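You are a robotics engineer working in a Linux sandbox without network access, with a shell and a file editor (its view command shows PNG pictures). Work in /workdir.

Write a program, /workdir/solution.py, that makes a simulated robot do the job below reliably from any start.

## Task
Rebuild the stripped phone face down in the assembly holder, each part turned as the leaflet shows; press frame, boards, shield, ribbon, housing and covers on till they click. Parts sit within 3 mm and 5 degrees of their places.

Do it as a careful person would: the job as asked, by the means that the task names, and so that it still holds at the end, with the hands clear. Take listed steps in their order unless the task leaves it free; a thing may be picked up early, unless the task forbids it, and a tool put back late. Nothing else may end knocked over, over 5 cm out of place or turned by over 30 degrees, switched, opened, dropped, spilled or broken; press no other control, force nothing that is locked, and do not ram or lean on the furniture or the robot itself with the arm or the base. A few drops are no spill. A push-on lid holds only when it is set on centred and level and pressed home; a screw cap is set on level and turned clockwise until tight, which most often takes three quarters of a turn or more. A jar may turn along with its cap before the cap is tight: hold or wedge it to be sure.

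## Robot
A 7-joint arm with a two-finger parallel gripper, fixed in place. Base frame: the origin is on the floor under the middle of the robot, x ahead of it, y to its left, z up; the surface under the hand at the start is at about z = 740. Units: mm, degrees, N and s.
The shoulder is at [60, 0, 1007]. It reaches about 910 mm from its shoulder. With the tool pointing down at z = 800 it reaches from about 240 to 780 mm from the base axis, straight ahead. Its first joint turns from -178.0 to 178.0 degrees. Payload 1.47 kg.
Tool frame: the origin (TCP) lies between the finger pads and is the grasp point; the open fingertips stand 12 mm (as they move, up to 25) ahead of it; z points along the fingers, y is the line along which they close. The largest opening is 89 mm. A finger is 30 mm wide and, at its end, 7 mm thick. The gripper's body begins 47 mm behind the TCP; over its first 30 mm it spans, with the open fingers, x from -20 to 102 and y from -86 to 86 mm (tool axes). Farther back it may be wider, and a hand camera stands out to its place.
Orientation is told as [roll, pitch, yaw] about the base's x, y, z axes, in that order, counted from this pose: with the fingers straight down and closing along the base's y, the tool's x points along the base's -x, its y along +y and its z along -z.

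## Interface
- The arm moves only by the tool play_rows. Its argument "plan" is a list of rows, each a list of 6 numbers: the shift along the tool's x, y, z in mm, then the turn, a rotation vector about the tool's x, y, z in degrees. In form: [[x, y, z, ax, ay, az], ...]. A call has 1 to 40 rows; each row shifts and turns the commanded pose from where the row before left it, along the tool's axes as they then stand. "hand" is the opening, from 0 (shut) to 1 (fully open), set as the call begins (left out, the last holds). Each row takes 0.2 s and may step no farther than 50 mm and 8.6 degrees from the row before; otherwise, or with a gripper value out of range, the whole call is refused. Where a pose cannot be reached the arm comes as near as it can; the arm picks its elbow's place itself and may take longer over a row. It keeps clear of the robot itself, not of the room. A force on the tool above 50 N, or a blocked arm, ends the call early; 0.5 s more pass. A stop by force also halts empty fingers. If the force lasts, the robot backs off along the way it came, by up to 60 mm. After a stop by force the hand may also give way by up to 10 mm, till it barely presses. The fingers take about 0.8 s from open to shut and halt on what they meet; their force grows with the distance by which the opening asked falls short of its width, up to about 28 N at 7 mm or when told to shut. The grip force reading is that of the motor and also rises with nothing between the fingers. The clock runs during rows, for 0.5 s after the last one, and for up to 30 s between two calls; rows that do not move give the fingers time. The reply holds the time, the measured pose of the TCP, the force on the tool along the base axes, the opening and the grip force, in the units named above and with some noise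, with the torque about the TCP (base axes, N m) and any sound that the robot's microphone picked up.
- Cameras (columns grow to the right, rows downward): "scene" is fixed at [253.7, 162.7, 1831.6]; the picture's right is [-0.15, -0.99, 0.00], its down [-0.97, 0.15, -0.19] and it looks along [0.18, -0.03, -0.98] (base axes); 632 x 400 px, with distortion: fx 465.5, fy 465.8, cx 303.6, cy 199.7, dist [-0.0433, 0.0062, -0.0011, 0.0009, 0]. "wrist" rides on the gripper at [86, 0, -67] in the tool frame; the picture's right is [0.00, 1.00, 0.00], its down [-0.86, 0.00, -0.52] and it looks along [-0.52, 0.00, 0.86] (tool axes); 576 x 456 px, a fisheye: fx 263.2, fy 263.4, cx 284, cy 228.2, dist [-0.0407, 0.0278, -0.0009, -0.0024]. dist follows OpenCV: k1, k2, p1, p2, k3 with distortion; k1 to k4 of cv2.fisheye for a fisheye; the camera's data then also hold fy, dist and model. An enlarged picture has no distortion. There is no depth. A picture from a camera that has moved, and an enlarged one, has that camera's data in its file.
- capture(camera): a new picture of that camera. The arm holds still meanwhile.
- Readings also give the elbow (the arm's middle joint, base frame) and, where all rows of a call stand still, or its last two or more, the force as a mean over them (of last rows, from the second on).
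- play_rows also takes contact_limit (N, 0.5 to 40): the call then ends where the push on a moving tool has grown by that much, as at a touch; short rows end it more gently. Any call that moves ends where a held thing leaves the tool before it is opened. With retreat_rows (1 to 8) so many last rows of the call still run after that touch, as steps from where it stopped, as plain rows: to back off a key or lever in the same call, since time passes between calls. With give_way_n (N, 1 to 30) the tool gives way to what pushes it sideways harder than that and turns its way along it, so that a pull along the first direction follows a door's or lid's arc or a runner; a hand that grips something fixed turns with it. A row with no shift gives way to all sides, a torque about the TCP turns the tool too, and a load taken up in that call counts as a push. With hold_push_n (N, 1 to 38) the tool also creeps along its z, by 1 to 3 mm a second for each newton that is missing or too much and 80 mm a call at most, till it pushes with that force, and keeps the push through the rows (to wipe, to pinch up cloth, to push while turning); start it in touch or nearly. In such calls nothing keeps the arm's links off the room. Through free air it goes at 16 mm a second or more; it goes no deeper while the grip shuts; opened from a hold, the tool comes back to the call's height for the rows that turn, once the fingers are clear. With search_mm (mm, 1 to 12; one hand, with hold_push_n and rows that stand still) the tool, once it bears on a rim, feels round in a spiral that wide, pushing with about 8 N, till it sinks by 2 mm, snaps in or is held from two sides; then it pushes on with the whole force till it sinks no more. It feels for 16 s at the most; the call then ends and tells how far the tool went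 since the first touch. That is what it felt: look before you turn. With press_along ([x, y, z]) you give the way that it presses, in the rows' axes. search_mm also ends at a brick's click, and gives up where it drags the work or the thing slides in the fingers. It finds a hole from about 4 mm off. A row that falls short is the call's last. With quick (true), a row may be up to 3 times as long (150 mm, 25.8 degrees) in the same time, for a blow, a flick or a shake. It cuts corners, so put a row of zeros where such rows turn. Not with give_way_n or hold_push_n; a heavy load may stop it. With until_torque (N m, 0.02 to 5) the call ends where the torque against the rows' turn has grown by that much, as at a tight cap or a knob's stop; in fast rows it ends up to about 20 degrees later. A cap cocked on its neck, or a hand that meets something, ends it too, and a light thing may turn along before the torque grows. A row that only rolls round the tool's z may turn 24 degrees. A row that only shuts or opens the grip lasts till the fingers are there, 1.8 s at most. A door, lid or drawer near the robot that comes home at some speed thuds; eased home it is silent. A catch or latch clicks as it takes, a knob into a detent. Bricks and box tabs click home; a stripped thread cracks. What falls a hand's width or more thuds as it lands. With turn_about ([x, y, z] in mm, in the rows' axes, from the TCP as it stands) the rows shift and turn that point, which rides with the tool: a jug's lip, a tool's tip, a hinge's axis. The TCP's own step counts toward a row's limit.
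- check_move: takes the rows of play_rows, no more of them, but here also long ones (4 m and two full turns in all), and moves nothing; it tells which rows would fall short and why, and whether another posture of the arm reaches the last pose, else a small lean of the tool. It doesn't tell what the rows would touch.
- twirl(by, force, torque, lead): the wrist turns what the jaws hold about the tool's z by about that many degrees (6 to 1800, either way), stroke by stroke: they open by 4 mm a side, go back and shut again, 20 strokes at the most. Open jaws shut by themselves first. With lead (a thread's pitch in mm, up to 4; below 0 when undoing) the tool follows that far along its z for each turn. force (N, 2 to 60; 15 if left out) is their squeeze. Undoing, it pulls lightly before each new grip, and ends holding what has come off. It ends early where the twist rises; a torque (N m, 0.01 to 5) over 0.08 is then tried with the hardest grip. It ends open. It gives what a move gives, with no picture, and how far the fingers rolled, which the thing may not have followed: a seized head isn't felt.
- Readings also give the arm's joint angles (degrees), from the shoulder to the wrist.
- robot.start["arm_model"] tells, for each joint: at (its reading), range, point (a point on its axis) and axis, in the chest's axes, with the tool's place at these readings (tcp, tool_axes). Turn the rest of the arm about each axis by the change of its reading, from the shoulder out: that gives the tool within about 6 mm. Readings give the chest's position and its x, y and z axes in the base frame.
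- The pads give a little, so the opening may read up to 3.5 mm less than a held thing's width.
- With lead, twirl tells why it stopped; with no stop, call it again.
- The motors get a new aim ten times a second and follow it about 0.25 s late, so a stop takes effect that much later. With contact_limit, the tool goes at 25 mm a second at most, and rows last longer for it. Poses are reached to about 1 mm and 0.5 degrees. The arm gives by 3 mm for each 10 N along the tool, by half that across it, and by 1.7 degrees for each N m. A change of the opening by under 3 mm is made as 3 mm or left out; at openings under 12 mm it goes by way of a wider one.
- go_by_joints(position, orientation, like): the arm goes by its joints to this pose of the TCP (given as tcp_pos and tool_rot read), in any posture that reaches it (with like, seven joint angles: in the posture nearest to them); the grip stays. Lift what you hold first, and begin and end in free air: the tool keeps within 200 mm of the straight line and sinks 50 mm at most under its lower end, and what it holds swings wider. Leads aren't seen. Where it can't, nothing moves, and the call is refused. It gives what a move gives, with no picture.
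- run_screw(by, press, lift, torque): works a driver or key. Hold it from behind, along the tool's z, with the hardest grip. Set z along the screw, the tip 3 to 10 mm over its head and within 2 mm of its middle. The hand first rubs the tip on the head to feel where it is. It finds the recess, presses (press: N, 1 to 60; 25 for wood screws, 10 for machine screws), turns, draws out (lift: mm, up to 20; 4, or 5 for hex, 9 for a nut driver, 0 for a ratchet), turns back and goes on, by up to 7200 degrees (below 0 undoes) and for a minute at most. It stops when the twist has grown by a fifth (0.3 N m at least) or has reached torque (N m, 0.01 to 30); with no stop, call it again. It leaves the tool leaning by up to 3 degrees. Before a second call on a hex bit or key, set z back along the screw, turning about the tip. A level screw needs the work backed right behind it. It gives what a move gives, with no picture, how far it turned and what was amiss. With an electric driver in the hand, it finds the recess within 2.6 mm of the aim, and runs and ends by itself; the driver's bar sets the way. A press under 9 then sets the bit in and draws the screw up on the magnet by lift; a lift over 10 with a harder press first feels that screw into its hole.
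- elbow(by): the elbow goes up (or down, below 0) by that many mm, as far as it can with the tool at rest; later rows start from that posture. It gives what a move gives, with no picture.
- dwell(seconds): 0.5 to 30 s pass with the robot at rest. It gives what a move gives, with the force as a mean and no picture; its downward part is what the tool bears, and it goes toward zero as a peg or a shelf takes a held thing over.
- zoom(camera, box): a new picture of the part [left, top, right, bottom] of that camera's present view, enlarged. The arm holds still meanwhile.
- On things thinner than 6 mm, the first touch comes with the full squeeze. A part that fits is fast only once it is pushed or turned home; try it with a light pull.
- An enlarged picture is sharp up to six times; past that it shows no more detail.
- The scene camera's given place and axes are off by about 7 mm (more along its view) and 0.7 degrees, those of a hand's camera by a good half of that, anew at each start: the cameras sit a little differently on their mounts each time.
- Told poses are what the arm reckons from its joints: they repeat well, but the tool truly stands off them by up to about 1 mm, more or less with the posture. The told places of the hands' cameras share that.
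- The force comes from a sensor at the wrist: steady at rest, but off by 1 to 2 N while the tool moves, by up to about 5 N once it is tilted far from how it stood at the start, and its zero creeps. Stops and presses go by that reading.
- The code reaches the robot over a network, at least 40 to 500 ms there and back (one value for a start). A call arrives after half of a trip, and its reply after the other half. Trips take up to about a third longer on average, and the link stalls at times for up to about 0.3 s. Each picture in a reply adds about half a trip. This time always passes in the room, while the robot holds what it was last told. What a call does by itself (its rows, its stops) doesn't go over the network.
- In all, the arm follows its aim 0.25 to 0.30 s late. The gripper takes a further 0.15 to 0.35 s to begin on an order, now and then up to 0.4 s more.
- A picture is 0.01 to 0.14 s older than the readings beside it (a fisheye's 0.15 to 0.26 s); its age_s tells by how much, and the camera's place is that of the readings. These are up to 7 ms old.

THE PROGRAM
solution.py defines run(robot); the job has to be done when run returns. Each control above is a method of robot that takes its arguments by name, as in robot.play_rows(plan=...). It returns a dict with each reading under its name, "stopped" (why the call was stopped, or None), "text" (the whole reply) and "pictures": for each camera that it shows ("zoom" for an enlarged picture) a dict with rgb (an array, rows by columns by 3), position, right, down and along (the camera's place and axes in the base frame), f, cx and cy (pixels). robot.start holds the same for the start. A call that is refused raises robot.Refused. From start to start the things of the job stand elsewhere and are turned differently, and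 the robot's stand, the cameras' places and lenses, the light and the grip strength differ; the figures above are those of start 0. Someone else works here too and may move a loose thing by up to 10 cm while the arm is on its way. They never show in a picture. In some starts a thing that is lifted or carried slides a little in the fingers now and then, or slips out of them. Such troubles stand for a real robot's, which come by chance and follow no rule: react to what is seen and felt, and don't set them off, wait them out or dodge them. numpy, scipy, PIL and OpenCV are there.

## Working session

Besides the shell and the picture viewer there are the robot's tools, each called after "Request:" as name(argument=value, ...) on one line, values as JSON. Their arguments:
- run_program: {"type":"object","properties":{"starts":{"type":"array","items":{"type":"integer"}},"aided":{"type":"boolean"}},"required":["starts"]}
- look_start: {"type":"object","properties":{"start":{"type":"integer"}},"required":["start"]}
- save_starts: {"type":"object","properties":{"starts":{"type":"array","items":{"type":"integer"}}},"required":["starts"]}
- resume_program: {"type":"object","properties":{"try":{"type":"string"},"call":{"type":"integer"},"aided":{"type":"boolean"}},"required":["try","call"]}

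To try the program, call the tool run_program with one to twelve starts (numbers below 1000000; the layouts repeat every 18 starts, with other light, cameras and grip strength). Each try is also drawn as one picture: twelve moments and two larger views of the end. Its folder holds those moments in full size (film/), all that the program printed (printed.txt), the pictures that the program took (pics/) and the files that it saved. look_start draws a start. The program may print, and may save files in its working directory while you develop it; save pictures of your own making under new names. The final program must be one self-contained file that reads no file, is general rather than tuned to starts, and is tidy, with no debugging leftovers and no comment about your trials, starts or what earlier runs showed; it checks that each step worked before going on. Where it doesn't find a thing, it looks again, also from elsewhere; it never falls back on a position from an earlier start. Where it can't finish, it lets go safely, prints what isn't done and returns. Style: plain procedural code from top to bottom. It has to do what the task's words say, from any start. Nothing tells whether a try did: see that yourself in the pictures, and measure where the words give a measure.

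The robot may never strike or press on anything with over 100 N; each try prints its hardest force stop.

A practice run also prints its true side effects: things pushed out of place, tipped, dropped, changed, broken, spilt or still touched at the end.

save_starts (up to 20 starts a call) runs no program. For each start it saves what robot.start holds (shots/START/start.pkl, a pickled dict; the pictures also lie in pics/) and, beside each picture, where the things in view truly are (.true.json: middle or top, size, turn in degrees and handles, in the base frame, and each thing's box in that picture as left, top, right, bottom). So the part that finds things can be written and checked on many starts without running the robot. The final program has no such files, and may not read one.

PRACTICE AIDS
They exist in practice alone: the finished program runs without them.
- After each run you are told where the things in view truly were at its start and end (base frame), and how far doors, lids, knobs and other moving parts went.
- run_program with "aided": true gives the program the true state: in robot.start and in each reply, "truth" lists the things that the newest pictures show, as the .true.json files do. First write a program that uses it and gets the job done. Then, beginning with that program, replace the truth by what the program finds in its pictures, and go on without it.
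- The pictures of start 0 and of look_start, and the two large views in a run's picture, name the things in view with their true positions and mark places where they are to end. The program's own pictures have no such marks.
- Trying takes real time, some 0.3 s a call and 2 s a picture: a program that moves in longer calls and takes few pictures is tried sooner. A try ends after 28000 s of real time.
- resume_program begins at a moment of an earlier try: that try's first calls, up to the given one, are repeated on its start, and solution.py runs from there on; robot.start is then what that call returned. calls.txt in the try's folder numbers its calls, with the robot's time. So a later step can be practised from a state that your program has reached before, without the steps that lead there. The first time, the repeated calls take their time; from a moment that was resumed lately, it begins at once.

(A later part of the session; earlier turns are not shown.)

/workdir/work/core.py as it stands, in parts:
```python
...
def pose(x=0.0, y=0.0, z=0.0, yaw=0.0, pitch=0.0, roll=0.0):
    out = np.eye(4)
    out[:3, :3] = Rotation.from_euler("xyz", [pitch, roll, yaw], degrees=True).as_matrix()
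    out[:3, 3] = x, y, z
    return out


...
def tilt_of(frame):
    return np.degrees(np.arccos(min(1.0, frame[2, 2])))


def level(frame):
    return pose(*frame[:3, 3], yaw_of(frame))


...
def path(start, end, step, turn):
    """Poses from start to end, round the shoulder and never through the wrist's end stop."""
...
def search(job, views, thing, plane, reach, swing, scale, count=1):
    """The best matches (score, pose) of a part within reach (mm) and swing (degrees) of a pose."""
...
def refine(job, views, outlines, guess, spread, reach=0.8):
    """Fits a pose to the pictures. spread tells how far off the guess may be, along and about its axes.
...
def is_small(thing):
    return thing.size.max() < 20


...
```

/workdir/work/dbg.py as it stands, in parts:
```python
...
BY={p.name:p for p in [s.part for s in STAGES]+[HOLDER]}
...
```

```bash
cd /workdir; sed -n 331,624p src/f_handle.py; cat src/g_run.py work/t_log.py work/t_first.py work/ed.py work/ov.py work/sv.py
```

```text
    over = raised(seat @ inverse(level(held)), lift)
    entry = max(3, 15 - lift) if between_pins else 3
    slack = 0.3 if between_pins else 0.15
    if (move(job, raised(over, entry + 8), raised(over, entry), rest=0)
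            and settle(job, raised(over, entry), held[:3, 3], (slack, slack, 0.3, 12 / stage.part.size[1]))):
        touch(job, raised(job.aim, -entry), 2.0, 2.0)
    job.log("down", bool(job.reply["stopped"]), inverse(seat) @ job.hand @ held, job.reply["ft_force"])
    let_go(job)
    job.guesses[stage.part.name] = [seat]


def free_spot(job, thing, hand):
    """A pose for a part on the bare table near the holder that the hand, placed like this to it, can reach."""
    half, scale = 400, 0.25
    plane = at_height(level(job.holder), TABLE)
    bare, _ = table_map(job, plane, half, scale)
    room = cv2.distanceTransform(np.pad(bare, 1).astype(np.uint8), cv2.DIST_L2, 5)[1:-1, 1:-1] / scale
    room -= np.linalg.norm(thing.size[:2]) / 2
    rows, columns = np.nonzero(room > 9)
    x, y = columns / scale - half, rows / scale - half
    for index in np.argsort(np.hypot(x, y) - 20 * np.minimum(room[rows, columns], 35)):
        place = plane @ pose(x[index], y[index], thing.size[2])
        if (280 < polar(place)[1] < 660 and all(apart(place, other) > 45 for _, other in loose_parts(job, thing.name))
                and all(reachable(job, place @ pose(z=20, yaw=turn)) for turn in (-70, 0, 70))):
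            for turn in (0, 90, -90, 180):
                if reachable(job, place @ pose(yaw=turn) @ hand):
                    return place @ pose(yaw=turn)
    raise Trouble("there is no room on the table")


def set_aside(job, stage, held, lean=0.0):
    """Puts the held part down on the table. Let go with a lean, it tips onto its back."""
    hand = pose(pitch=lean) @ inverse(held)
    target = free_spot(job, stage.part, hand)
    if carry(job, stage, held, raised(target @ inverse(held), 30)):
        move(job, raised(target @ hand, 30), raised(target @ hand, 8), step=10)
        touch(job, raised(target @ hand, -8))
        job.log("aside", stage.part.name, target, job.hand @ held)
        let_go(job)
        job.guesses[stage.part.name] = [target]


def shut_hand(job, tips):
    """A pose of the hand, either way round, that has its shut fingertips at this pose, or None."""
    hands = [tips @ pose(yaw=turn) @ pose(-job.midline, 0, lead(0)) for turn in (0, 180)]
    return next((hand for hand in hands if reachable(job, hand, 0)), None)


def lower_onto(job, tips):
    """Sets the shut fingertips onto what lies at this pose. Returns whether they met it."""
    hand = shut_hand(job, tips)
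    if hand is None or not travel(job, raised(hand, max(8, TABLE + 34 - tips[2, 3])), opening=0):
        return False
    return touch(job, raised(hand, -7)) is not None


def lift_off(job):
    """Leaves a push upward, and takes up the commanded pose where the push has left it."""
    move(job, raised(job.aim, 30), step=6, rest=4)
    job.aim = job.hand.copy()


def drag(job, tips, start, end):
    """Drags a part from one pose to another, under the shut fingertips."""
    if lower_onto(job, tips):
        job.log("touched", job.hand[2, 3] - lead(job.opening) - tips[2, 3])
        move(job, at_height(level(end), start[2, 3]) @ inverse(level(start)) @ job.aim,
             step=1.0, turn=2.0, rest=0, hold_push_n=3.0)
        job.log("dragged", job.hand[2, 3] - lead(job.opening) - tips[2, 3], job.reply["ft_force"])
    lift_off(job)


def drag_clear(job, stage, frame):
    """Drags a part out of a tight place, to where the fingers can take it."""
    things, options = obstacles(job, stage), []
    for distance in (16, 12, 8, 22):
        for heading in range(0, 360, 15):
            way = pose(*frame[:3, 3], yaw_of(job.holder) + heading)
            target = way @ pose(0, distance) @ inverse(way) @ frame
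            fingers = heights(things, apply(way, corners(np.arange(-7.5, 8), np.arange(-2, distance + 29), [0])))
            knuckles = corners(np.arange(-18, 19), np.arange(26), [0])
            hindered = knuckles[heights(things, apply(way, knuckles)) > frame[2, 3] + KNUCKLE_HEIGHT, 1].max(initial=0)
            ground = heights(things, apply(way, corners([0], (0, distance + 3), [0])))
            if (fingers.max() < frame[2, 3] - 1 and np.ptp(ground) < 1 and shut_hand(job, way @ pose(0, 13)) is not None
                    and any(grip.depth > 4 for grip in grips(job, stage, target))):
                options.append((hindered + 0.5 * abs(distance - 16), way, target))
                job.log("drag?", distance, heading, options[-1][0])
    if not options:
        raise Trouble(f"the {stage.part.name} lies where it can't be gripped")
    _, way, target = min(options, key=lambda option: option[0])
    drag(job, way @ pose(0, 13), frame, target)
    job.guesses[stage.part.name] = [target]


def clips_due(job, stage):
    return sum(bool(other.press) for other in job.placed + [stage])


def press(job, stage, frame):
    """Pushes a part home with the shut fingers, harder by steps till it snaps.

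    The arm gives outward under a load, so the push is aimed a little toward the shoulder.
    """
    for x, y in stage.press:
        if job.clips < clips_due(job, stage) and lower_onto(job, level(frame) @ pose(x, y)):
            bearing = np.radians(polar(job.hand)[0])
            way = (job.aim @ HAND_TO_TOOL)[:3, :3].T @ [-0.32 * np.cos(bearing), -0.32 * np.sin(bearing), -0.95]
            for force in (14, 17, 21, 27, 38):
                move(job, rest=9, hold_push_n=force, press_along=way.tolist())
                job.log("press", force, job.reply.get("heard"), inverse(seat_of(job, stage)) @ job.hand @ pose(z=-lead(0)), job.reply["ft_force"])
                if "snap" in (job.reply.get("heard") or ""):
                    break
            lift_off(job)


# ---------------------------------------------------------------- parts that are astray

def way_up(job, thing, frame, turn):
    """Of a block's two poses, the one in which the part's top faces along y, or None."""
    for way in (level(frame), level(frame) @ pose(yaw=180)):
        face = way @ pose(0, thing.size[2] / 2, -thing.size[1 - turn // 90] / 2, pitch=-90) @ pose(yaw=turn)
        view = view_from(job, thing, face, 6, 25, polar(way)[2] + np.array([0, 35, -35]))
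        if view: job.log("face", spot(job, view, thing, face, 1.8, 3)[0], way, views=[view], frame=face, thing=thing)
        if view and spot(job, view, thing, face, 1.8, 3)[0] > 0.4:
            return way
    return None


def turn_up(job, stage):
    """Looks for a small part that lies on its side, and stands it up."""
    thing = stage.part
    for turn in range(0, max(thing.period, 90), 90):
        width, length = thing.size[:2][::1 if turn == 0 else -1]
        block = part(thing.name, thing.outlines[0].colour, (width, thing.size[2], length), 0.3, 180, [])
        for score, guess in candidates(job, block, TABLE + length, 2):
            job.log("side?", score, guess)
            for _ in range(5 if score > 0.3 else 0):
                frame = sight(job, block, guess, 14, 25)
                frame = None if frame is None else way_up(job, thing, frame, turn)
                if frame is None:
                    break
                job.guesses[thing.name] = [frame]
                if tip_over(job, SimpleNamespace(**{**vars(stage), "part": block}), frame):
                    return
                guess = job.guesses[thing.name][0]


def tip_over(job, stage, frame):
    """Takes a block at the fingers' near corner and lets it go leaning, or else moves it into the open.

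    Returns whether it was tipped.
    """
    options = grips(job, stage, frame)
    if not options:
        drag_clear(job, stage, frame)
        return False
    corner = [grip for grip in options if grip.tips[1, 1] > 0.99 and grip.tips[1, 3] > 12.5 and grip.depth > 5]
    grip = corner[0] if corner else options[0]
    grip.direct = False
    held = pick(job, stage, frame, grip)
    if held is not None:
        set_aside(job, stage, held, 55.0 if corner else 0.0)
    return held is not None and bool(corner)


def look_near(job, thing, last):
    """Looks for a part round the place where it was last seen."""
    plane = at_height(level(last), TABLE + 5 + thing.size[2])
    view = view_from(job, thing, plane, 125, 190, (0, 70, -70, 110, -110))
    if view is not None:
        hide_leaflet(job, [view])
        list_guesses(job, thing, search(job, [view], thing, plane, 125, 180, search_scale(thing), 3))


def look_round(job, thing, offset):
    """Looks for a part in new overviews, taken from other bearings."""
    job.sectors = {}
    for bearing in job.bearings:
        overview(job, bearing + offset)
    hide_leaflet(job, overviews(job))
    list_guesses(job, thing, candidates(job, thing, TABLE + 9 + thing.size[2], 6))


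def check_guesses(job, thing):
    """The pose of a part at the first of its likely places that bears a close look, or None."""
    for guess in job.guesses[thing.name]:
        frame = sight(job, thing, guess, 22, 25)
        if frame is not None:
            job.guesses[thing.name] = [frame]
            return frame
    return None


def locate(job, stage):
    """Finds a part where it was last seen or near there, or else looks over the table anew."""
    thing = stage.part
    for offset in (12, -14, 5, None):
        last = job.guesses[thing.name][:1]
        frame = check_guesses(job, thing)
        if frame is None and last:
            look_near(job, thing, last[0])
            frame = check_guesses(job, thing)
        if frame is None and offset is not None:
            look_round(job, thing, offset)
            frame = check_guesses(job, thing)
        if frame is not None:
            return frame
        job.guesses[thing.name] = []
        if is_small(thing) and offset is not None:
            turn_up(job, stage)
    raise Trouble(f"the {thing.name} wasn't found")


def lies_on_something(job, stage, frame):
    things = [(HOLDER, job.holder)] + loose_parts(job, stage.part.name)
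    return any(covers(thing, place, frame[:3, 3], 3) for thing, place in things if area(thing) > area(stage.part))


def shift(job, stage, frame, to_seat):
    """Takes a part to its seat, or else to a spot on the table where it is easier to grip."""
    options = grips(job, stage, level(frame))
    if not options:
        return drag_clear(job, stage, level(frame))
    held = pick(job, stage, level(frame), options[0])
    if held is not None and to_seat and options[0].direct:
        place(job, stage, held)
    elif held is not None:
        set_aside(job, stage, held)


def clear_strays(job):
    """Takes small parts that lie on the holder or on other parts out of the way."""
    for stage in STAGES:
        name = stage.part.name
        if is_small(stage.part) and (job.scores[name] < 0.3 or lies_on_something(job, stage, job.guesses[name][0])):
            for _ in range(6):
                frame = locate(job, stage)
                job.log("stray", name, frame, inverse(job.holder) @ frame, lies_on_something(job, stage, frame))
                if not lies_on_something(job, stage, frame):
                    break
                shift(job, stage, frame, False)
            else:
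                raise Trouble(f"the {name} couldn't be taken out of the way")


# ---------------------------------------------------------------- fitting a part

def skew(thing, frame):
    """How much higher a part's highest corner lies than its middle."""
    return np.abs(frame[2, :2]) @ thing.size[:2] / 2


def coax(job, stage, frame):
    """Slides a part that has just missed its seat onto it; one that is tilted, toward its low side."""
    seat, foot = seat_of(job, stage), frame @ pose(z=-stage.part.size[2])
    way = seat[:2, 3] - foot[:2, 3]
    if skew(stage.part, frame) > 0.8:
        way += 1.5 * frame[:2, 2] / np.linalg.norm(frame[:2, 2])
    way *= 1 + 0.6 / max(np.linalg.norm(way), 0.3)
    job.log("coax", way)
    drag(job, level(frame), frame, pose(*(frame[:2, 3] + way), 0, yaw_of(seat)))


def install(job, stage):
    """Brings a part onto its seat and presses it home, with a look after each step."""
    name, presses = stage.part.name, 0
    job.failed_grips = []
    for attempt in range(10):
        frame = locate(job, stage)
        if apart(frame, seat_of(job, stage)) < 6:
            fit_phone(job, stage, job.views, frame)
        off = inverse(seat_of(job, stage)) @ frame
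        distance, turn, proud = np.hypot(*off[:2, 3]), abs(yaw_of(off)), off[2, 3]
        if distance < 6: job.log("placed", name, attempt, off, job.clips - clips_due(job, stage), TRUTH(job, stage))
        in_line = distance < 1.2 and turn < 4 and skew(stage.part, off) < (1.6 if stage.press else 0.8)
        loose = stage.press and job.clips < clips_due(job, stage) and presses < 3
        if in_line and not loose and proud < (2.0 if stage.press else 1.5):
            break
        if in_line and loose and proud < 3:
            press(job, stage, frame)
            presses += 1
        elif distance < 5 and turn < 20 and not (attempt == 4 and grips(job, stage, level(frame))):
            coax(job, stage, frame)
        else:
            shift(job, stage, frame, True)
    else:
        raise Trouble(f"the {name} couldn't be seated")
    if job.clips < clips_due(job, stage):
        print(f"The {name} lies flush, but no click was heard.")
        job.log("NOTE no click")
    if stage.part is FRAME:
        job.phone = frame @ inverse(stage.seat)
    job.clips = clips_due(job, stage)
    job.placed.append(stage)


# ---------------------------------------------------------------- the job

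def begin(robot):
    job = SimpleNamespace(robot=robot, fisheye=robot.start["pictures"]["wrist"], mount=np.eye(4), sectors={},
                          guesses={}, scores={}, pedestals=[], failed_grips=[], grip=None, placed=[], clips=0, leaflet=None, midline=0.0, bias=np.zeros(3), log=LOG)
    note(job, robot.start)
    job.nominal = inverse(job.hand) @ camera_of(job.fisheye)
    return job


import pickle, os, traceback, copy
np.set_printoptions(precision=2, suppress=True, linewidth=200)
_L = dict(job=None, n=0, calls=0, lines=[])
def _fmt(a):
    if isinstance(a, np.ndarray) and a.shape == (4, 4):
        r = np.degrees(turn_of(inverse(level(a)) @ a))
        return '(%.2f %.2f %.2f | %.2f | %.1f %.1f)' % (*a[:3, 3], yaw_of(a), r[0], r[1])
    if isinstance(a, (float, np.floating)): return '%.2f' % a
    return str(a)
def LOG(*a, views=None, frame=None, thing=None):
    job = _L['job']; tag = ''
    if views is not None:
        _L['n'] += 1; tag = ' #%d' % _L['n']
        pickle.dump(dict(views=[vars(v) for v in views], frame=frame, thing=thing.name, mount=job.mount, what=a[0]), open('v%03d.pkl' % _L['n'], 'wb'))
    with open('log.txt', 'a') as f: f.write('%4d %5.0f ' % (_L['calls'], job.reply['t']) + ' '.join(_fmt(x) for x in a) + tag + '\n')
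class Spy:
    def __init__(s, r): s.r = r; s.start = r.start; s.Refused = r.Refused
    def __getattr__(s, n):
        def f(**k):
            out = getattr(s.r, n)(**k); _L['calls'] += 1
            if out.get('truth'): _L['truth'] = out['truth']
            if 'tcp_pos' in out:
                job = _L['job']
                with open('moves.pkl', 'ab') as fh: pickle.dump((_L['calls'], n, k, getattr(job, 'aim', None), {a: b for a, b in out.items() if a not in ('pictures', 'truth')}), fh)
                extra = [l for l in out['text'].split('\n') if ':' not in l or l.split(':')[0] not in ('t', 'tcp_pos', 'tool_rot', 'ft_force', 'wrist_torque', 'opening', 'finger_force', 'joint angles', 'elbow', 'chest position', 'chest axes', "joints allow a turn about the tool's z of")]
                extra = [l for l in extra if l and 'changed by as much as was asked' not in l and 'mean' not in l and 'stops so far' not in l and 'heard: snap' != l]
                if extra: LOG('TEXT', extra)
            return out
        return f
def snapshot(job, name):
    d = {k: v for k, v in vars(job).items() if k not in ('robot', 'log', 'reply')}
    d['placed'] = [s.part.name for s in d['placed']]
    if name != 'survey': d['sectors'] = {b: [] for b in d['sectors']}
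    pickle.dump(d, open('job_%s.pkl' % name.replace(' ', '_'), 'wb'))
    LOG('SNAP', name)
_NAMES = {'screen': 'copper backed screen', 'frame': 'pocketed middle frame', 'large board': 'large teal circuit board', 'small board': 'small teal port board', 'gold camera': 'gold camera module', 'large camera': 'large camera module', 'ear speaker': 'red ear speaker', 'selfie camera': 'blue selfie camera', 'vibration motor': 'round vibration motor', 'loudspeaker': 'black loudspeaker', 'headphone jack': 'yellow headphone jack', 'battery': 'white pouch battery', 'shield': 'silver shield can', 'ribbon': 'orange ribbon link', 'housing': 'black inner housing', 'back plate': 'steel blue back plate', 'lens cover': 'twin lens cover'}
def TRUTH(job, stage):
    for t in _L.get('truth') or []:
        if t['name'] == _NAMES[stage.part.name]:
            return 'TRUE tilt %s z %s yaw %.1f' % (t['tilt'], t['foot_top_z'], wrap(t['yaw'] - yaw_of(job.phone), stage.part.period))
    return ''
def run(robot):
    job = _L['job'] = begin(Spy(robot))
    try:
        survey(job); snapshot(job, 'survey')
        clear_strays(job); snapshot(job, 'strays')
        for stage in STAGES:
            install(job, stage); snapshot(job, stage.part.name)
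    except Exception:
        LOG('FAIL', traceback.format_exc()[-400:].replace('\n', ' '))
import glob
def sub(a,b,n=1):
    hits=[f for f in sorted(glob.glob('/workdir/src/*.py')) if a in open(f).read()]
    assert len(hits)==1,(hits,a)
    s=open(hits[0]).read()
    assert n!=1 or s.count(a)==1,(s.count(a),a)
    open(hits[0],'w').write(s.replace(a,b))
def func(name,new):
    """replace a whole top-level function"""
    import re
    hits=[f for f in sorted(glob.glob('/workdir/src/*.py')) if re.search(r'^def %s\('%name,open(f).read(),re.M)]
    assert len(hits)==1,(hits,name)
    s=open(hits[0]).read()
    i=re.search(r'^def %s\('%name,s,re.M).start()
    m=re.search(r'\n\n\n(?=\S)',s[i:])
    j=i+m.start() if m else len(s.rstrip('\n'))
    if new.strip(): s=s[:i]+new.strip('\n')+s[j:]
    else: s=s[:i-3]+s[j:]
    open(hits[0],'w').write(s)
import sys;sys.path.insert(0,'/workdir/work')
from dbg import *
def loadjob(r,name='survey'):
    job=SimpleNamespace(**pickle.load(open(glob.glob(f'/workdir/runs/{r}/job_{name}.pkl')[0],'rb')));job.log=lambda*a,**k:None
    job.placed=[s for s in STAGES if s.part.name in job.placed];return job
if __name__=='__main__':
    job=loadjob(sys.argv[1]);views=[v for s in job.sectors.values() for v in s]
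    c,_,_=plan_view(job,views,at_height(level(job.holder),757)@pose(float(sys.argv[2]),float(sys.argv[3])),(float(sys.argv[4]),float(sys.argv[5])),float(sys.argv[6]))
    cv2.imwrite('/workdir/work/t.png',c[::-1,:,::-1])
"""usage: sv.py RUN n1 n2 ... : overlays of logged views"""
import sys;sys.path.insert(0,'/workdir/work')
from dbg import *
run=sys.argv[1];ims=[];size=420
for a in sys.argv[2:]:
    if a.startswith('s='): size=int(a[2:]);continue
    raw=a.endswith('r');a=a.rstrip('r')
    d=pickle.load(open(glob.glob(f'/workdir/runs/{run}/v{int(a):03d}.pkl')[0],'rb'));job=SimpleNamespace(mount=d['mount'])
    for v in d['views']:
        ims.append(label(overlay(job,SimpleNamespace(**v),BY[d['thing']].outlines,None if raw else d['frame'],size,crop=False),f"#{a} {d['what']} {d['thing']}"))
sheet(ims,min(len(ims),max(1,1300//size)))
```

```bash
cd /workdir; cat work/dbg.py work/sm.py work/mk.sh; ls runs | tail -40; grep -h "placed" runs/03[1-5]*/log.txt | grep -v "TRUE tilt 0 " | grep TRUE | head -60
```

```text
import sys;sys.path.insert(0,'/workdir/work')
from core import *
import pickle,time,glob,json
np.set_printoptions(precision=2,suppress=True,linewidth=200)
BY={p.name:p for p in [s.part for s in STAGES]+[HOLDER]}
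def fmt(T): 
    l=inverse(level(T))@T;r=np.degrees(turn_of(l))
    return '(%.2f %.2f %.2f | %.2f | %.1f %.1f)'%(*T[:3,3],yaw_of(T),r[0],r[1])
def overlay(job,view,outlines,T,size=576,gam=1.0,crop=True):
    k=2
    im=((view.rgb/255.)**gam*255).astype(np.uint8)
    im=cv2.resize(im,None,fx=k,fy=k,interpolation=cv2.INTER_CUBIC)
    fr=cv2.resize(view.free,None,fx=k,fy=k,interpolation=cv2.INTER_NEAREST)
    cs,_=cv2.findContours(1-fr,cv2.RETR_LIST,cv2.CHAIN_APPROX_SIMPLE);cv2.drawContours(im,cs,-1,(0,0,255),1)
    if T is not None:
        m=edge_model(outlines,np.clip(sum(o.half.sum() for o in outlines) / 80, 0.4, 2))
        m2,ok,px,_,_=find_edges(job,view,m,T,.3)
        uv=(project(job,view,apply(T,m2[:,:3]))+.5)*k-.5
        for p,o in zip(uv,ok): cv2.circle(im,(int(round(p[0])),int(round(p[1]))),2,(0,255,0) if o else (255,0,0),-1)
        if crop and len(uv):
            c=(uv.min(0)+uv.max(0))/2;h=(uv.max(0)-uv.min(0)).max()*.7
            a=np.maximum(c-h,0).astype(int);b=(c+h).astype(int);im=im[a[1]:b[1],a[0]:b[0]]
    s=size/max(im.shape[:2]);im=cv2.resize(im,None,fx=s,fy=s,interpolation=cv2.INTER_AREA)
    o=np.zeros((size,size,3),np.uint8);o[:min(size,im.shape[0]),:min(size,im.shape[1])]=im[:size,:size];return o
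def sheet(ims,cols,name='/workdir/work/t.png'):
    ims=list(ims)
    while len(ims)%cols: ims.append(np.zeros_like(ims[0]))
    cv2.imwrite(name,np.vstack([np.hstack(ims[i:i+cols]) for i in range(0,len(ims),cols)])[...,::-1])
def label(im,t):
    cv2.putText(im,t,(4,14),0,.45,(0,0,0),3);cv2.putText(im,t,(4,14),0,.45,(255,255,0),1);return im
import copy
def fit_outline(job,pairs,o,reaches=(1,.7,.5,.35,.3),side=0,fixz=False):
    """pairs: (view, frame). Fits middle, half, z of one outline."""
    o=copy.deepcopy(o)
    if side==0: o.wall=0
    for w in reaches:
        m=edge_model([o],.4);A=[];b=[]
        if side: m=m[m[:,6]!=0]
        for v,T in pairs:
            e=find_edges(job,v,m,T,w)
            if not e[1].any(): continue
            er,J,_=misfit(job,v,T,e);n=e[0][e[1]][:,3:5];g=(J[:,:2]*n).sum(1)
            rnd=abs(o.half-o.radius).max()<1e-6
            A.append(np.c_[J[:,0],J[:,1],g*(1 if rnd else abs(n[:,0])),g*(0 if rnd else abs(n[:,1])),J[:,2]]);b.append(er)
        A=np.vstack(A);b=np.concatenate(b);x=np.zeros(5)
        pr=np.diag([1e4]*4+[.01]) if side else np.diag([.01]*4+[1e4 if fixz else .01])
        for _ in range(6):
            W=1/(1+((b-A@x)/(.3*w))**2);x=np.linalg.solve(A.T*W@A+pr,A.T@(W*b))
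        o.middle+=x[:2]
        if rnd: o.half+=x[2];o.radius+=x[2]
        else: o.half+=x[2:4];o.radius=min(o.radius,o.half.min())
        if side: o.wall-=x[4]*np.sign(o.wall)
        else: o.z+=x[4]
    return o,'mid %s size %s z %.2f wall %.2f n %d mad %.3f'%(o.middle,2*o.half,o.z,o.wall,len(b),np.median(abs(b-A@x)))
ORDER=[s.part for s in STAGES]
"""compact summary of runs: only what is out of the ordinary"""
import sys,glob,re
for d in sorted(sum((glob.glob('/workdir/runs/'+a+'*') if '_' not in a else glob.glob('/workdir/runs/'+a) for a in sys.argv[1:]),[])):
    L=[l for l in open(d+'/log.txt').read().split('\n') if l and not re.search(r"TEXT \['(stops so far[^']*|heard: snap)'(, 'heard: snap')?\]",l)]
    snaps=[l for l in L if ' SNAP ' in l and 'survey' not in l and 'strays' not in l]
    print('==',d.split('/')[-1],len(snaps),'parts', L[-1][:11]);n=0
    for l in L:
        m=re.search(r' placed ([a-z ]+) (\d) \((\S+) (\S+) (\S+) \| (\S+) \| (\S+) (\S+)\)',l)
        if m:
            x,y,z,yaw,p,r=map(float,m.groups()[2:]);pr=m.group(1) in('frame','large board','small board','shield','ribbon','housing','back plate','lens cover')
            odd=max(abs(x),abs(y))>.9 or abs(yaw)>2.5 or max(abs(p),abs(r))>2 or z>(2.3 if pr else .9) or int(m.group(2))>1+pr
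        else: odd=re.search(r'FAIL|LOST|SLID|NOPICK|SHORT|coax|touched|press 38 None|aside|stray |side\?|face |TEXT|NOTE|guesses.*[^)]\]',l) or ('guesses' in l and int(l.split()[1])>75)
        if odd:
            n+=1
            if n<=int(__import__('os').environ.get('N',22)): print(re.sub(r'stopped in row.*as much as was asked.*','touch',l)[:175 if 'FAIL' in l else 135] if 'FAIL' not in l else l[:16]+l[-110:])
#!/bin/bash
# usage: mk.sh [tail]   builds work/core.py, and solution.py = core + tail
cd /workdir; cat src/*.py > work/core.py
if [ -n "$1" ]; then cat work/core.py "$@" > solution.py; fi
025_start13
025_start3
025_start4
025_start5
025_start6
025_start7
025_start8
025_start9
026_start2
027_start0
027_start10
027_start6
028_start14
028_start15
028_start16
028_start17
029_start1
029_start12
029_start16
029_start5
030_start12
031_start1
031_start12
031_start16
032_start12
033_start12
034_start16
034_start4
035_start36
035_start38
035_start39
035_start42
035_start43
035_start44
035_start45
035_start46
035_start47
035_start49
035_start50
035_start51
 617  1250 placed vibration motor 1 (-0.21 0.29 0.93 | -0.35 | 6.8 17.5) TRUE tilt 18 z [760.0, 769.0] yaw -0.3
 323   668 placed vibration motor 1 (-0.38 0.03 0.22 | 0.08 | -0.0 -0.0) TRUE tilt 21 z [761.0, 769.0] yaw 0.2
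 806  1968 placed ear speaker 1 (-0.43 -0.33 1.11 | -0.01 | -21.0 0.2) TRUE tilt 21 z [761.0, 769.0] yaw -0.5
 814  1987 placed ear speaker 2 (-0.15 -0.58 0.32 | 0.15 | -12.7 -0.1) TRUE tilt 21 z [761.0, 769.0] yaw -0.4
 822  2006 placed ear speaker 3 (-0.36 -0.43 0.91 | -0.02 | -21.1 0.1) TRUE tilt 21 z [761.0, 769.0] yaw -0.4
 830  2026 placed ear speaker 4 (-0.40 -0.37 1.01 | 0.01 | -20.7 0.1) TRUE tilt 21 z [761.0, 769.0] yaw -0.5
 852  2072 placed ear speaker 5 (-0.09 -0.74 0.39 | -0.08 | -0.5 0.4) TRUE tilt 22 z [761.0, 769.0] yaw -0.4
1456  3559 placed vibration motor 1 (-0.10 0.18 0.86 | 0.43 | -10.0 1.3) TRUE tilt 11 z [761.0, 768.0] yaw 0.4
 243   506 placed gold camera 1 (-0.22 1.76 1.12 | 0.22 | 14.6 0.2) 0 TRUE tilt 15 z [761.0, 770.0] yaw 0.2
 295   590 placed vibration motor 1 (-0.46 -0.02 0.80 | 0.04 | -1.8 20.4) 0 TRUE tilt 23 z [761.0, 769.0] yaw 0.2
 253   547 placed selfie camera 1 (-0.06 -0.19 0.60 | 1.04 | -9.7 -0.8) 0 TRUE tilt 19 z [761.0, 769.0] yaw -0.0
 288   608 placed vibration motor 1 (-0.90 0.56 1.53 | -0.31 | -0.1 -0.1) 0 TRUE tilt 21 z [761.0, 769.0] yaw 0.1
 336   694 placed loudspeaker 1 (-1.19 0.31 1.05 | -0.15 | -0.3 7.5) 0 TRUE tilt 8 z [761.0, 769.0] yaw 0.0
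 344   712 placed loudspeaker 2 (-1.50 0.07 0.68 | 3.06 | -0.0 0.4) 0 TRUE tilt 8 z [761.0, 769.0] yaw 0.1
 352   731 placed loudspeaker 3 (-0.92 0.08 0.66 | 0.03 | -0.5 7.4) 0 TRUE tilt 8 z [761.0, 769.0] yaw 0.1
 360   749 placed loudspeaker 4 (-1.34 -0.04 0.52 | 3.41 | 0.0 0.4) 0 TRUE tilt 8 z [761.0, 769.0] yaw 0.2
 282   609 placed ear speaker 1 (-1.25 -0.18 0.74 | 0.54 | -1.0 7.8) 0 TRUE tilt 8 z [761.0, 768.0] yaw -0.0
 290   628 placed ear speaker 2 (-1.23 -0.18 0.78 | 0.43 | -1.0 7.9) 0 TRUE tilt 8 z [761.0, 768.0] yaw 0.1
 298   647 placed ear speaker 3 (-1.36 -0.03 1.22 | 0.25 | -0.6 8.2) 0 TRUE tilt 8 z [761.0, 768.0] yaw -0.0
 306   666 placed ear speaker 4 (-1.71 0.11 1.49 | 0.42 | -0.4 8.5) 0 TRUE tilt 8 z [761.0, 768.0] yaw 0.2
 280   608 placed vibration motor 1 (0.00 0.43 1.96 | 0.08 | 5.4 -8.4) 0 TRUE tilt 28 z [761.0, 770.0] yaw 0.0
 310   620 placed vibration motor 1 (-0.39 0.06 0.90 | -0.57 | 2.2 22.7) 0 TRUE tilt 22 z [761.0, 769.0] yaw -0.1
 315   723 placed vibration motor 1 (-0.61 -0.01 0.14 | -0.49 | -0.1 -0.1) 0 TRUE tilt 23 z [761.0, 769.0] yaw 0.0
```

```bash
cd /workdir; cat > work/tiltset.py <<'E'
import sys;sys.path.insert(0,'/workdir/work')
from dbg import *
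import re
def cases(pat='/workdir/runs/0[23]*'):
    out=[]
    for d in sorted(glob.glob(pat)):
        try:L=open(d+'/log.txt').read().split('\n')
        except: continue
        last=None
        for l in L:
            m=re.search(r' sight ([a-z ]+) .* #(\d+)',l)
            if m: last=(m.group(1),int(m.group(2)))
            m=re.search(r' placed ([a-z ]+) (\d) \((\S+) (\S+) (\S+) \| (\S+) \| (\S+) (\S+)\).*TRUE tilt (\d+) z \[(\S+), (\S+)\]',l)
            if m and last and last[0]==m.group(1) and is_small(BY[last[0]]) and glob.glob(f'{d}/v{last[1]:03d}.pkl'):
                out.append((d,last[1],last[0],int(m.group(9)),[float(x) for x in m.groups()[2:8]]))
    return out
def load(d,n):
    D=pickle.load(open(f'{d}/v{n:03d}.pkl','rb'));job=SimpleNamespace(mount=D['mount'],log=lambda*a,**k:None)
    return job,[SimpleNamespace(**v) for v in D['views']],BY[D['thing']],D['frame']
if __name__=='__main__':
    C=cases();print(len(C))
    for c in C:
        if c[3]>0: print(c[0][-12:],c[1:])
E
python3 work/tiltset.py; python3 work/sv.py 035_start43 s=430 $(grep -B3 "placed vibration motor 1" runs/035_start43/log.txt | grep sight | sed 's/.*#//')
```

```text
213
s/029_start1 (58, 'vibration motor', 20, [-0.77, 0.15, 0.57, -0.19, -0.0, -0.0])
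/029_start12 (45, 'vibration motor', 19, [-0.71, 0.08, 0.51, -0.23, 6.0, 18.8])
/029_start16 (45, 'gold camera', 13, [0.83, 0.61, 1.48, -2.04, 0.3, 10.9])
/029_start16 (46, 'gold camera', 13, [0.2, -0.03, 1.63, 1.22, 0.3, 6.3])
/029_start16 (47, 'gold camera', 13, [0.29, -0.54, 1.21, -1.84, -0.2, 11.5])
/029_start16 (48, 'gold camera', 13, [0.48, -0.22, 1.24, -1.45, -0.3, 13.6])
/029_start16 (49, 'gold camera', 3, [-0.67, -0.58, 2.1, 0.24, 0.2, 4.6])
/029_start16 (50, 'gold camera', 14, [0.27, -0.18, 1.28, -0.07, -0.3, 14.5])
/029_start16 (51, 'gold camera', 4, [-0.11, -1.02, 1.86, 0.18, -0.3, 5.2])
/029_start16 (56, 'large camera', 10, [0.96, -0.13, 1.45, 0.27, 0.7, 10.2])
/029_start16 (57, 'large camera', 10, [-0.29, -0.63, 1.35, 1.09, 0.3, 8.6])
/029_start16 (58, 'large camera', 10, [-0.49, -0.51, 1.22, 0.77, -0.3, 8.8])
/029_start16 (59, 'large camera', 10, [-0.39, -0.67, 1.45, 0.99, 0.1, 8.7])
/029_start16 (60, 'large camera', 10, [-0.52, -0.61, 1.67, 1.88, -0.1, 6.5])
/029_start16 (61, 'large camera', 10, [-0.41, -0.49, 1.81, 2.34, 0.4, 6.7])
/029_start16 (62, 'large camera', 10, [-0.43, -0.47, 1.69, 1.06, 0.8, 10.4])
/029_start16 (67, 'ear speaker', 8, [0.75, 0.83, 1.91, 5.26, 0.1, 0.4])
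/029_start16 (68, 'ear speaker', 8, [0.64, -0.2, 0.69, 1.61, -0.9, 8.5])
/029_start16 (69, 'ear speaker', 8, [0.76, 0.15, 1.3, 1.71, -0.4, 8.1])
/029_start16 (70, 'ear speaker', 8, [0.54, -0.23, 0.28, 4.03, 0.0, 0.4])
/029_start16 (71, 'ear speaker', 8, [0.7, -0.23, 0.42, 4.11, -0.0, 0.3])
/029_start16 (72, 'ear speaker', 8, [0.53, -0.46, 0.29, 2.5, -1.1, 6.2])
/029_start16 (73, 'ear speaker', 8, [0.58, -0.0, 1.19, 1.7, -0.5, 8.3])
/029_start16 (90, 'vibration motor', 16, [1.36, 0.47, 0.96, -0.32, -0.0, 16.0])
/029_start16 (97, 'loudspeaker', 13, [0.09, -0.19, 1.0, -0.21, -0.2, 0.0])
s/031_start1 (107, 'vibration motor', 18, [-0.21, 0.29, 0.93, -0.35, 6.8, 17.5])
/031_start12 (61, 'vibration motor', 21, [-0.38, 0.03, 0.22, 0.08, -0.0, -0.0])
/031_start16 (108, 'ear speaker', 21, [-0.43, -0.33, 1.11, -0.01, -21.0, 0.2])
/031_start16 (110, 'ear speaker', 21, [-0.15, -0.58, 0.32, 0.15, -12.7, -0.1])
/031_start16 (112, 'ear speaker', 21, [-0.36, -0.43, 0.91, -0.02, -21.1, 0.1])
/031_start16 (114, 'ear speaker', 21, [-0.4, -0.37, 1.01, 0.01, -20.7, 0.1])
/031_start16 (119, 'ear speaker', 22, [-0.09, -0.74, 0.39, -0.08, -0.5, 0.4])
/031_start16 (192, 'vibration motor', 11, [-0.1, 0.18, 0.86, 0.43, -10.0, 1.3])
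s/034_start4 (45, 'gold camera', 15, [-0.22, 1.76, 1.12, 0.22, 14.6, 0.2])
/035_start36 (60, 'vibration motor', 23, [-0.46, -0.02, 0.8, 0.04, -1.8, 20.4])
/035_start38 (54, 'selfie camera', 19, [-0.06, -0.19, 0.6, 1.04, -9.7, -0.8])
/035_start43 (63, 'vibration motor', 21, [-0.9, 0.56, 1.53, -0.31, -0.1, -0.1])
/035_start44 (69, 'loudspeaker', 8, [-1.19, 0.31, 1.05, -0.15, -0.3, 7.5])
/035_start44 (71, 'loudspeaker', 8, [-1.5, 0.07, 0.68, 3.06, -0.0, 0.4])
/035_start44 (73, 'loudspeaker', 8, [-0.92, 0.08, 0.66, 0.03, -0.5, 7.4])
/035_start44 (75, 'loudspeaker', 8, [-1.34, -0.04, 0.52, 3.41, 0.0, 0.4])
/035_start45 (49, 'ear speaker', 8, [-1.25, -0.18, 0.74, 0.54, -1.0, 7.8])
/035_start45 (51, 'ear speaker', 8, [-1.23, -0.18, 0.78, 0.43, -1.0, 7.9])
/035_start45 (53, 'ear speaker', 8, [-1.36, -0.03, 1.22, 0.25, -0.6, 8.2])
/035_start45 (55, 'ear speaker', 8, [-1.71, 0.11, 1.49, 0.42, -0.4, 8.5])
/035_start47 (60, 'vibration motor', 28, [0.0, 0.43, 1.96, 0.08, 5.4, -8.4])
/035_start50 (61, 'vibration motor', 22, [-0.39, 0.06, 0.9, -0.57, 2.2, 22.7])
/035_start51 (62, 'vibration motor', 23, [-0.61, -0.01, 0.14, -0.49, -0.1, -0.1])
```

View /workdir/work/t.png

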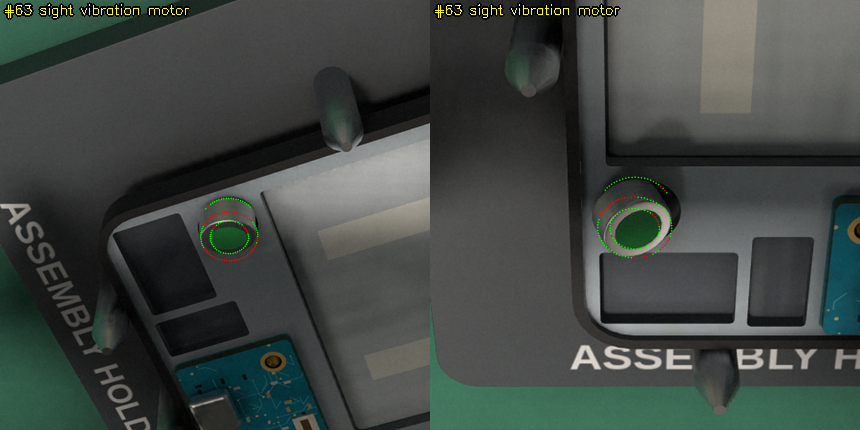

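```bash
cd /workdir; cat > work/tilt1.py <<'E'
from tiltset import *
from multiprocessing import Pool
def one(c):
    job,views,thing,frame=load(c[0],c[1]);t=time.time()
    flat,fs=refine(job,views,thing.outlines,level(frame),(3,3,3,.2,.2,5))
    fits=[]
    for a,b in [(0,0)]+[(r*np.cos(k),r*np.sin(k)) for r in (16,) for k in np.arange(8)*np.pi/4]:
        fits.append(refine(job,views,thing.outlines,flat@pose(pitch=a,roll=b),(3,3,3,8,8,5),1.2))
    f,s=max(fits,key=lambda x:x[1])
    f,s=refine(job,views,thing.outlines,f,(3,3,3,8,8,5))
    return c,fs,s,tilt_of(f),f[2,3]-frame[2,3]+c[4][2],fits[0][1],time.time()-t
if __name__=='__main__':
    C=cases();R=Pool(2).map(one,C)
    for c,fs,s,tl,z,s0,t in R:
        if c[3]>0 or s>fs+.03 or tl>4: print(c[0][-11:],c[1],c[2][:8],'true',c[3],'flat %.2f best %.2f tilt %.0f z %.2f t %.1f'%(fs,s,tl,z,t))
    for n in set(c[2] for c in C):
        print(n,np.percentile([r[1] for r in R if r[0][2]==n and r[0][3]==0],[0,10,50]),np.percentile([r[0][4][2] for r in R if r[0][2]==n and r[0][3]==0],[0,10,50,90,100]))
E
cd work; time OMP_NUM_THREADS=1 python3 tilt1.py
```

```text
/029_start1 45 ear spea true 0 flat 0.79 best 0.81 tilt 5 z -0.27 t 0.4
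/029_start1 58 vibratio true 20 flat 0.75 best 0.96 tilt 20 z 0.96 t 0.3
029_start12 45 vibratio true 19 flat 0.70 best 0.94 tilt 19 z 0.51 t 0.3
029_start12 56 headphon true 0 flat 0.79 best 0.77 tilt 5 z 0.47 t 0.4
029_start16 45 gold cam true 13 flat 0.71 best 0.93 tilt 14 z 1.27 t 0.5
029_start16 46 gold cam true 13 flat 0.65 best 0.75 tilt 14 z 0.99 t 0.5
029_start16 47 gold cam true 13 flat 0.70 best 0.94 tilt 14 z 1.06 t 0.5
029_start16 48 gold cam true 13 flat 0.66 best 0.94 tilt 14 z 1.24 t 0.5
029_start16 49 gold cam true 3 flat 0.88 best 0.96 tilt 5 z 2.10 t 0.5
029_start16 50 gold cam true 14 flat 0.66 best 0.94 tilt 14 z 1.28 t 0.5
029_start16 51 gold cam true 4 flat 0.80 best 0.88 tilt 5 z 1.86 t 0.5
029_start16 56 large ca true 10 flat 0.74 best 0.98 tilt 10 z 1.43 t 0.6
029_start16 57 large ca true 10 flat 0.73 best 0.93 tilt 10 z 1.27 t 0.6
029_start16 58 large ca true 10 flat 0.72 best 0.95 tilt 10 z 1.08 t 0.6
029_start16 59 large ca true 10 flat 0.72 best 0.95 tilt 10 z 1.30 t 0.6
029_start16 60 large ca true 10 flat 0.74 best 0.82 tilt 10 z 1.39 t 0.6
029_start16 61 large ca true 10 flat 0.70 best 0.76 tilt 7 z 1.68 t 0.6
029_start16 62 large ca true 10 flat 0.73 best 0.98 tilt 10 z 1.69 t 0.6
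029_start16 67 ear spea true 8 flat 0.81 best 0.87 tilt 8 z 1.94 t 0.4
029_start16 68 ear spea true 8 flat 0.82 best 0.97 tilt 8 z 0.69 t 0.4
029_start16 69 ear spea true 8 flat 0.79 best 0.96 tilt 8 z 1.31 t 0.4
029_start16 70 ear spea true 8 flat 0.86 best 0.88 tilt 5 z 0.28 t 0.4
029_start16 71 ear spea true 8 flat 0.82 best 0.90 tilt 9 z 0.59 t 0.4
029_start16 72 ear spea true 8 flat 0.83 best 0.92 tilt 9 z 0.29 t 0.4
029_start16 73 ear spea true 8 flat 0.83 best 0.90 tilt 8 z 1.19 t 0.4
029_start16 90 vibratio true 16 flat 0.60 best 0.95 tilt 16 z 0.96 t 0.3
029_start16 97 loudspea true 13 flat 0.74 best 0.79 tilt 15 z 1.89 t 0.6
/029_start5 53 vibratio true 0 flat 0.91 best 0.91 tilt 4 z -0.43 t 0.3
/031_start1 107 vibratio true 18 flat 0.71 best 0.95 tilt 20 z 0.92 t 0.3
/031_start1 109 vibratio true 0 flat 0.77 best 0.79 tilt 6 z 0.30 t 0.3
/031_start1 121 headphon true 0 flat 0.91 best 0.85 tilt 8 z 0.45 t 0.4
031_start12 61 vibratio true 21 flat 0.61 best 0.93 tilt 20 z 0.49 t 0.3
031_start12 73 headphon true 0 flat 0.89 best 0.97 tilt 3 z -0.31 t 0.4
031_start16 96 gold cam true 0 flat 0.65 best 0.75 tilt 4 z 0.72 t 0.5
031_start16 108 ear spea true 21 flat 0.69 best 0.97 tilt 21 z 1.11 t 0.4
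031_start16 110 ear spea true 21 flat 0.69 best 0.98 tilt 21 z 0.60 t 0.4
031_start16 112 ear spea true 21 flat 0.68 best 0.98 tilt 21 z 0.91 t 0.4
031_start16 114 ear spea true 21 flat 0.68 best 0.98 tilt 21 z 1.01 t 0.4
031_start16 119 ear spea true 22 flat 0.74 best 0.88 tilt 23 z 1.43 t 0.4
031_start16 192 vibratio true 11 flat 0.82 best 0.98 tilt 10 z 0.86 t 0.3
031_start16 206 headphon true 0 flat 0.72 best 0.79 tilt 9 z 0.15 t 0.4
031_start16 208 headphon true 0 flat 0.90 best 0.79 tilt 7 z 0.22 t 0.4
034_start16 44 gold cam true 0 flat 0.70 best 0.79 tilt 6 z 0.59 t 0.5
034_start16 62 selfie c true 0 flat 0.80 best 0.85 tilt 2 z -0.25 t 0.3
/034_start4 45 gold cam true 15 flat 0.56 best 0.95 tilt 15 z 1.12 t 0.5
/034_start4 65 selfie c true 0 flat 0.86 best 0.82 tilt 9 z 0.34 t 0.3
/034_start4 83 headphon true 0 flat 0.91 best 0.91 tilt 6 z 0.40 t 0.4
035_start36 60 vibratio true 23 flat 0.52 best 0.90 tilt 22 z 0.91 t 0.3
035_start36 74 headphon true 0 flat 0.89 best 0.87 tilt 5 z 0.26 t 0.4
035_start38 54 selfie c true 19 flat 0.73 best 0.86 tilt 10 z 0.60 t 0.3
035_start42 60 vibratio true 0 flat 0.82 best 0.85 tilt 5 z 0.17 t 0.3
035_start42 72 headphon true 0 flat 0.90 best 0.96 tilt 3 z 0.20 t 0.4
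035_start43 57 selfie c true 0 flat 0.73 best 0.79 tilt 5 z 0.27 t 0.3
035_start43 63 vibratio true 21 flat 0.60 best 0.96 tilt 22 z 0.96 t 0.3
035_start43 77 headphon true 0 flat 0.81 best 0.88 tilt 3 z 0.10 t 0.4
035_start44 57 selfie c true 0 flat 0.85 best 0.85 tilt 10 z 0.30 t 0.3
035_start44 63 vibratio true 0 flat 0.82 best 0.85 tilt 4 z 0.12 t 0.3
035_start44 69 loudspea true 8 flat 0.73 best 0.96 tilt 7 z 1.05 t 0.5
035_start44 71 loudspea true 8 flat 0.77 best 0.86 tilt 11 z 0.43 t 0.6
035_start44 73 loudspea true 8 flat 0.79 best 0.92 tilt 7 z 0.66 t 0.6
035_start44 75 loudspea true 8 flat 0.82 best 0.82 tilt 7 z 0.42 t 0.6
035_start44 83 headphon true 0 flat 0.76 best 0.80 tilt 2 z 0.04 t 0.4
035_start45 49 ear spea true 8 flat 0.81 best 0.97 tilt 8 z 0.74 t 0.4
035_start45 51 ear spea true 8 flat 0.76 best 0.93 tilt 8 z 0.78 t 0.4
035_start45 53 ear spea true 8 flat 0.77 best 0.97 tilt 8 z 1.22 t 0.4
035_start45 55 ear spea true 8 flat 0.77 best 0.91 tilt 8 z 1.49 t 0.4
035_start46 60 selfie c true 0 flat 0.75 best 0.82 tilt 4 z 0.19 t 0.3
035_start46 72 loudspea true 0 flat 0.82 best 0.86 tilt 1 z 0.29 t 0.6
035_start46 78 headphon true 0 flat 0.70 best 0.78 tilt 4 z -0.51 t 0.4
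035_start47 54 selfie c true 0 flat 0.70 best 0.87 tilt 5 z 0.06 t 0.3
035_start47 60 vibratio true 28 flat 0.60 best 0.97 tilt 28 z 1.43 t 0.3
035_start50 61 vibratio true 22 flat 0.66 best 0.98 tilt 23 z 0.89 t 0.3
035_start50 75 headphon true 0 flat 0.91 best 0.97 tilt 4 z -0.08 t 0.4
035_start51 50 ear spea true 0 flat 0.86 best 0.88 tilt 6 z 0.50 t 0.4
035_start51 56 selfie c true 0 flat 0.93 best 0.82 tilt 4 z -0.14 t 0.2
035_start51 62 vibratio true 23 flat 0.61 best 0.91 tilt 23 z 1.09 t 0.3
vibration motor [0.69 0.77 0.88] [-0.44 -0.23  0.07  0.32  0.37]
gold camera [0.65 0.86 0.93] [-0.19 -0.03  0.2   0.68  0.79]
headphone jack [0.7  0.76 0.9 ] [-0.51 -0.26  0.14  0.41  0.45]
shield [0.77 0.93 0.98] [-0.45  0.03  0.91  1.68  1.95]
loudspeaker [0.8  0.83 0.93] [-0.49 -0.21 -0.03  0.53  0.98]
ear speaker [0.79 0.8  0.88] [-0.38 -0.27 -0.04  0.38  1.02]
selfie camera [0.7  0.74 0.89] [-0.59 -0.39 -0.13  0.27  0.32]
large camera [0.81 0.86 0.93] [-0.14  0.11  0.36  0.56  0.7 ]
real	0m48.442s
user	1m31.175s
sys	0m2.864s
```

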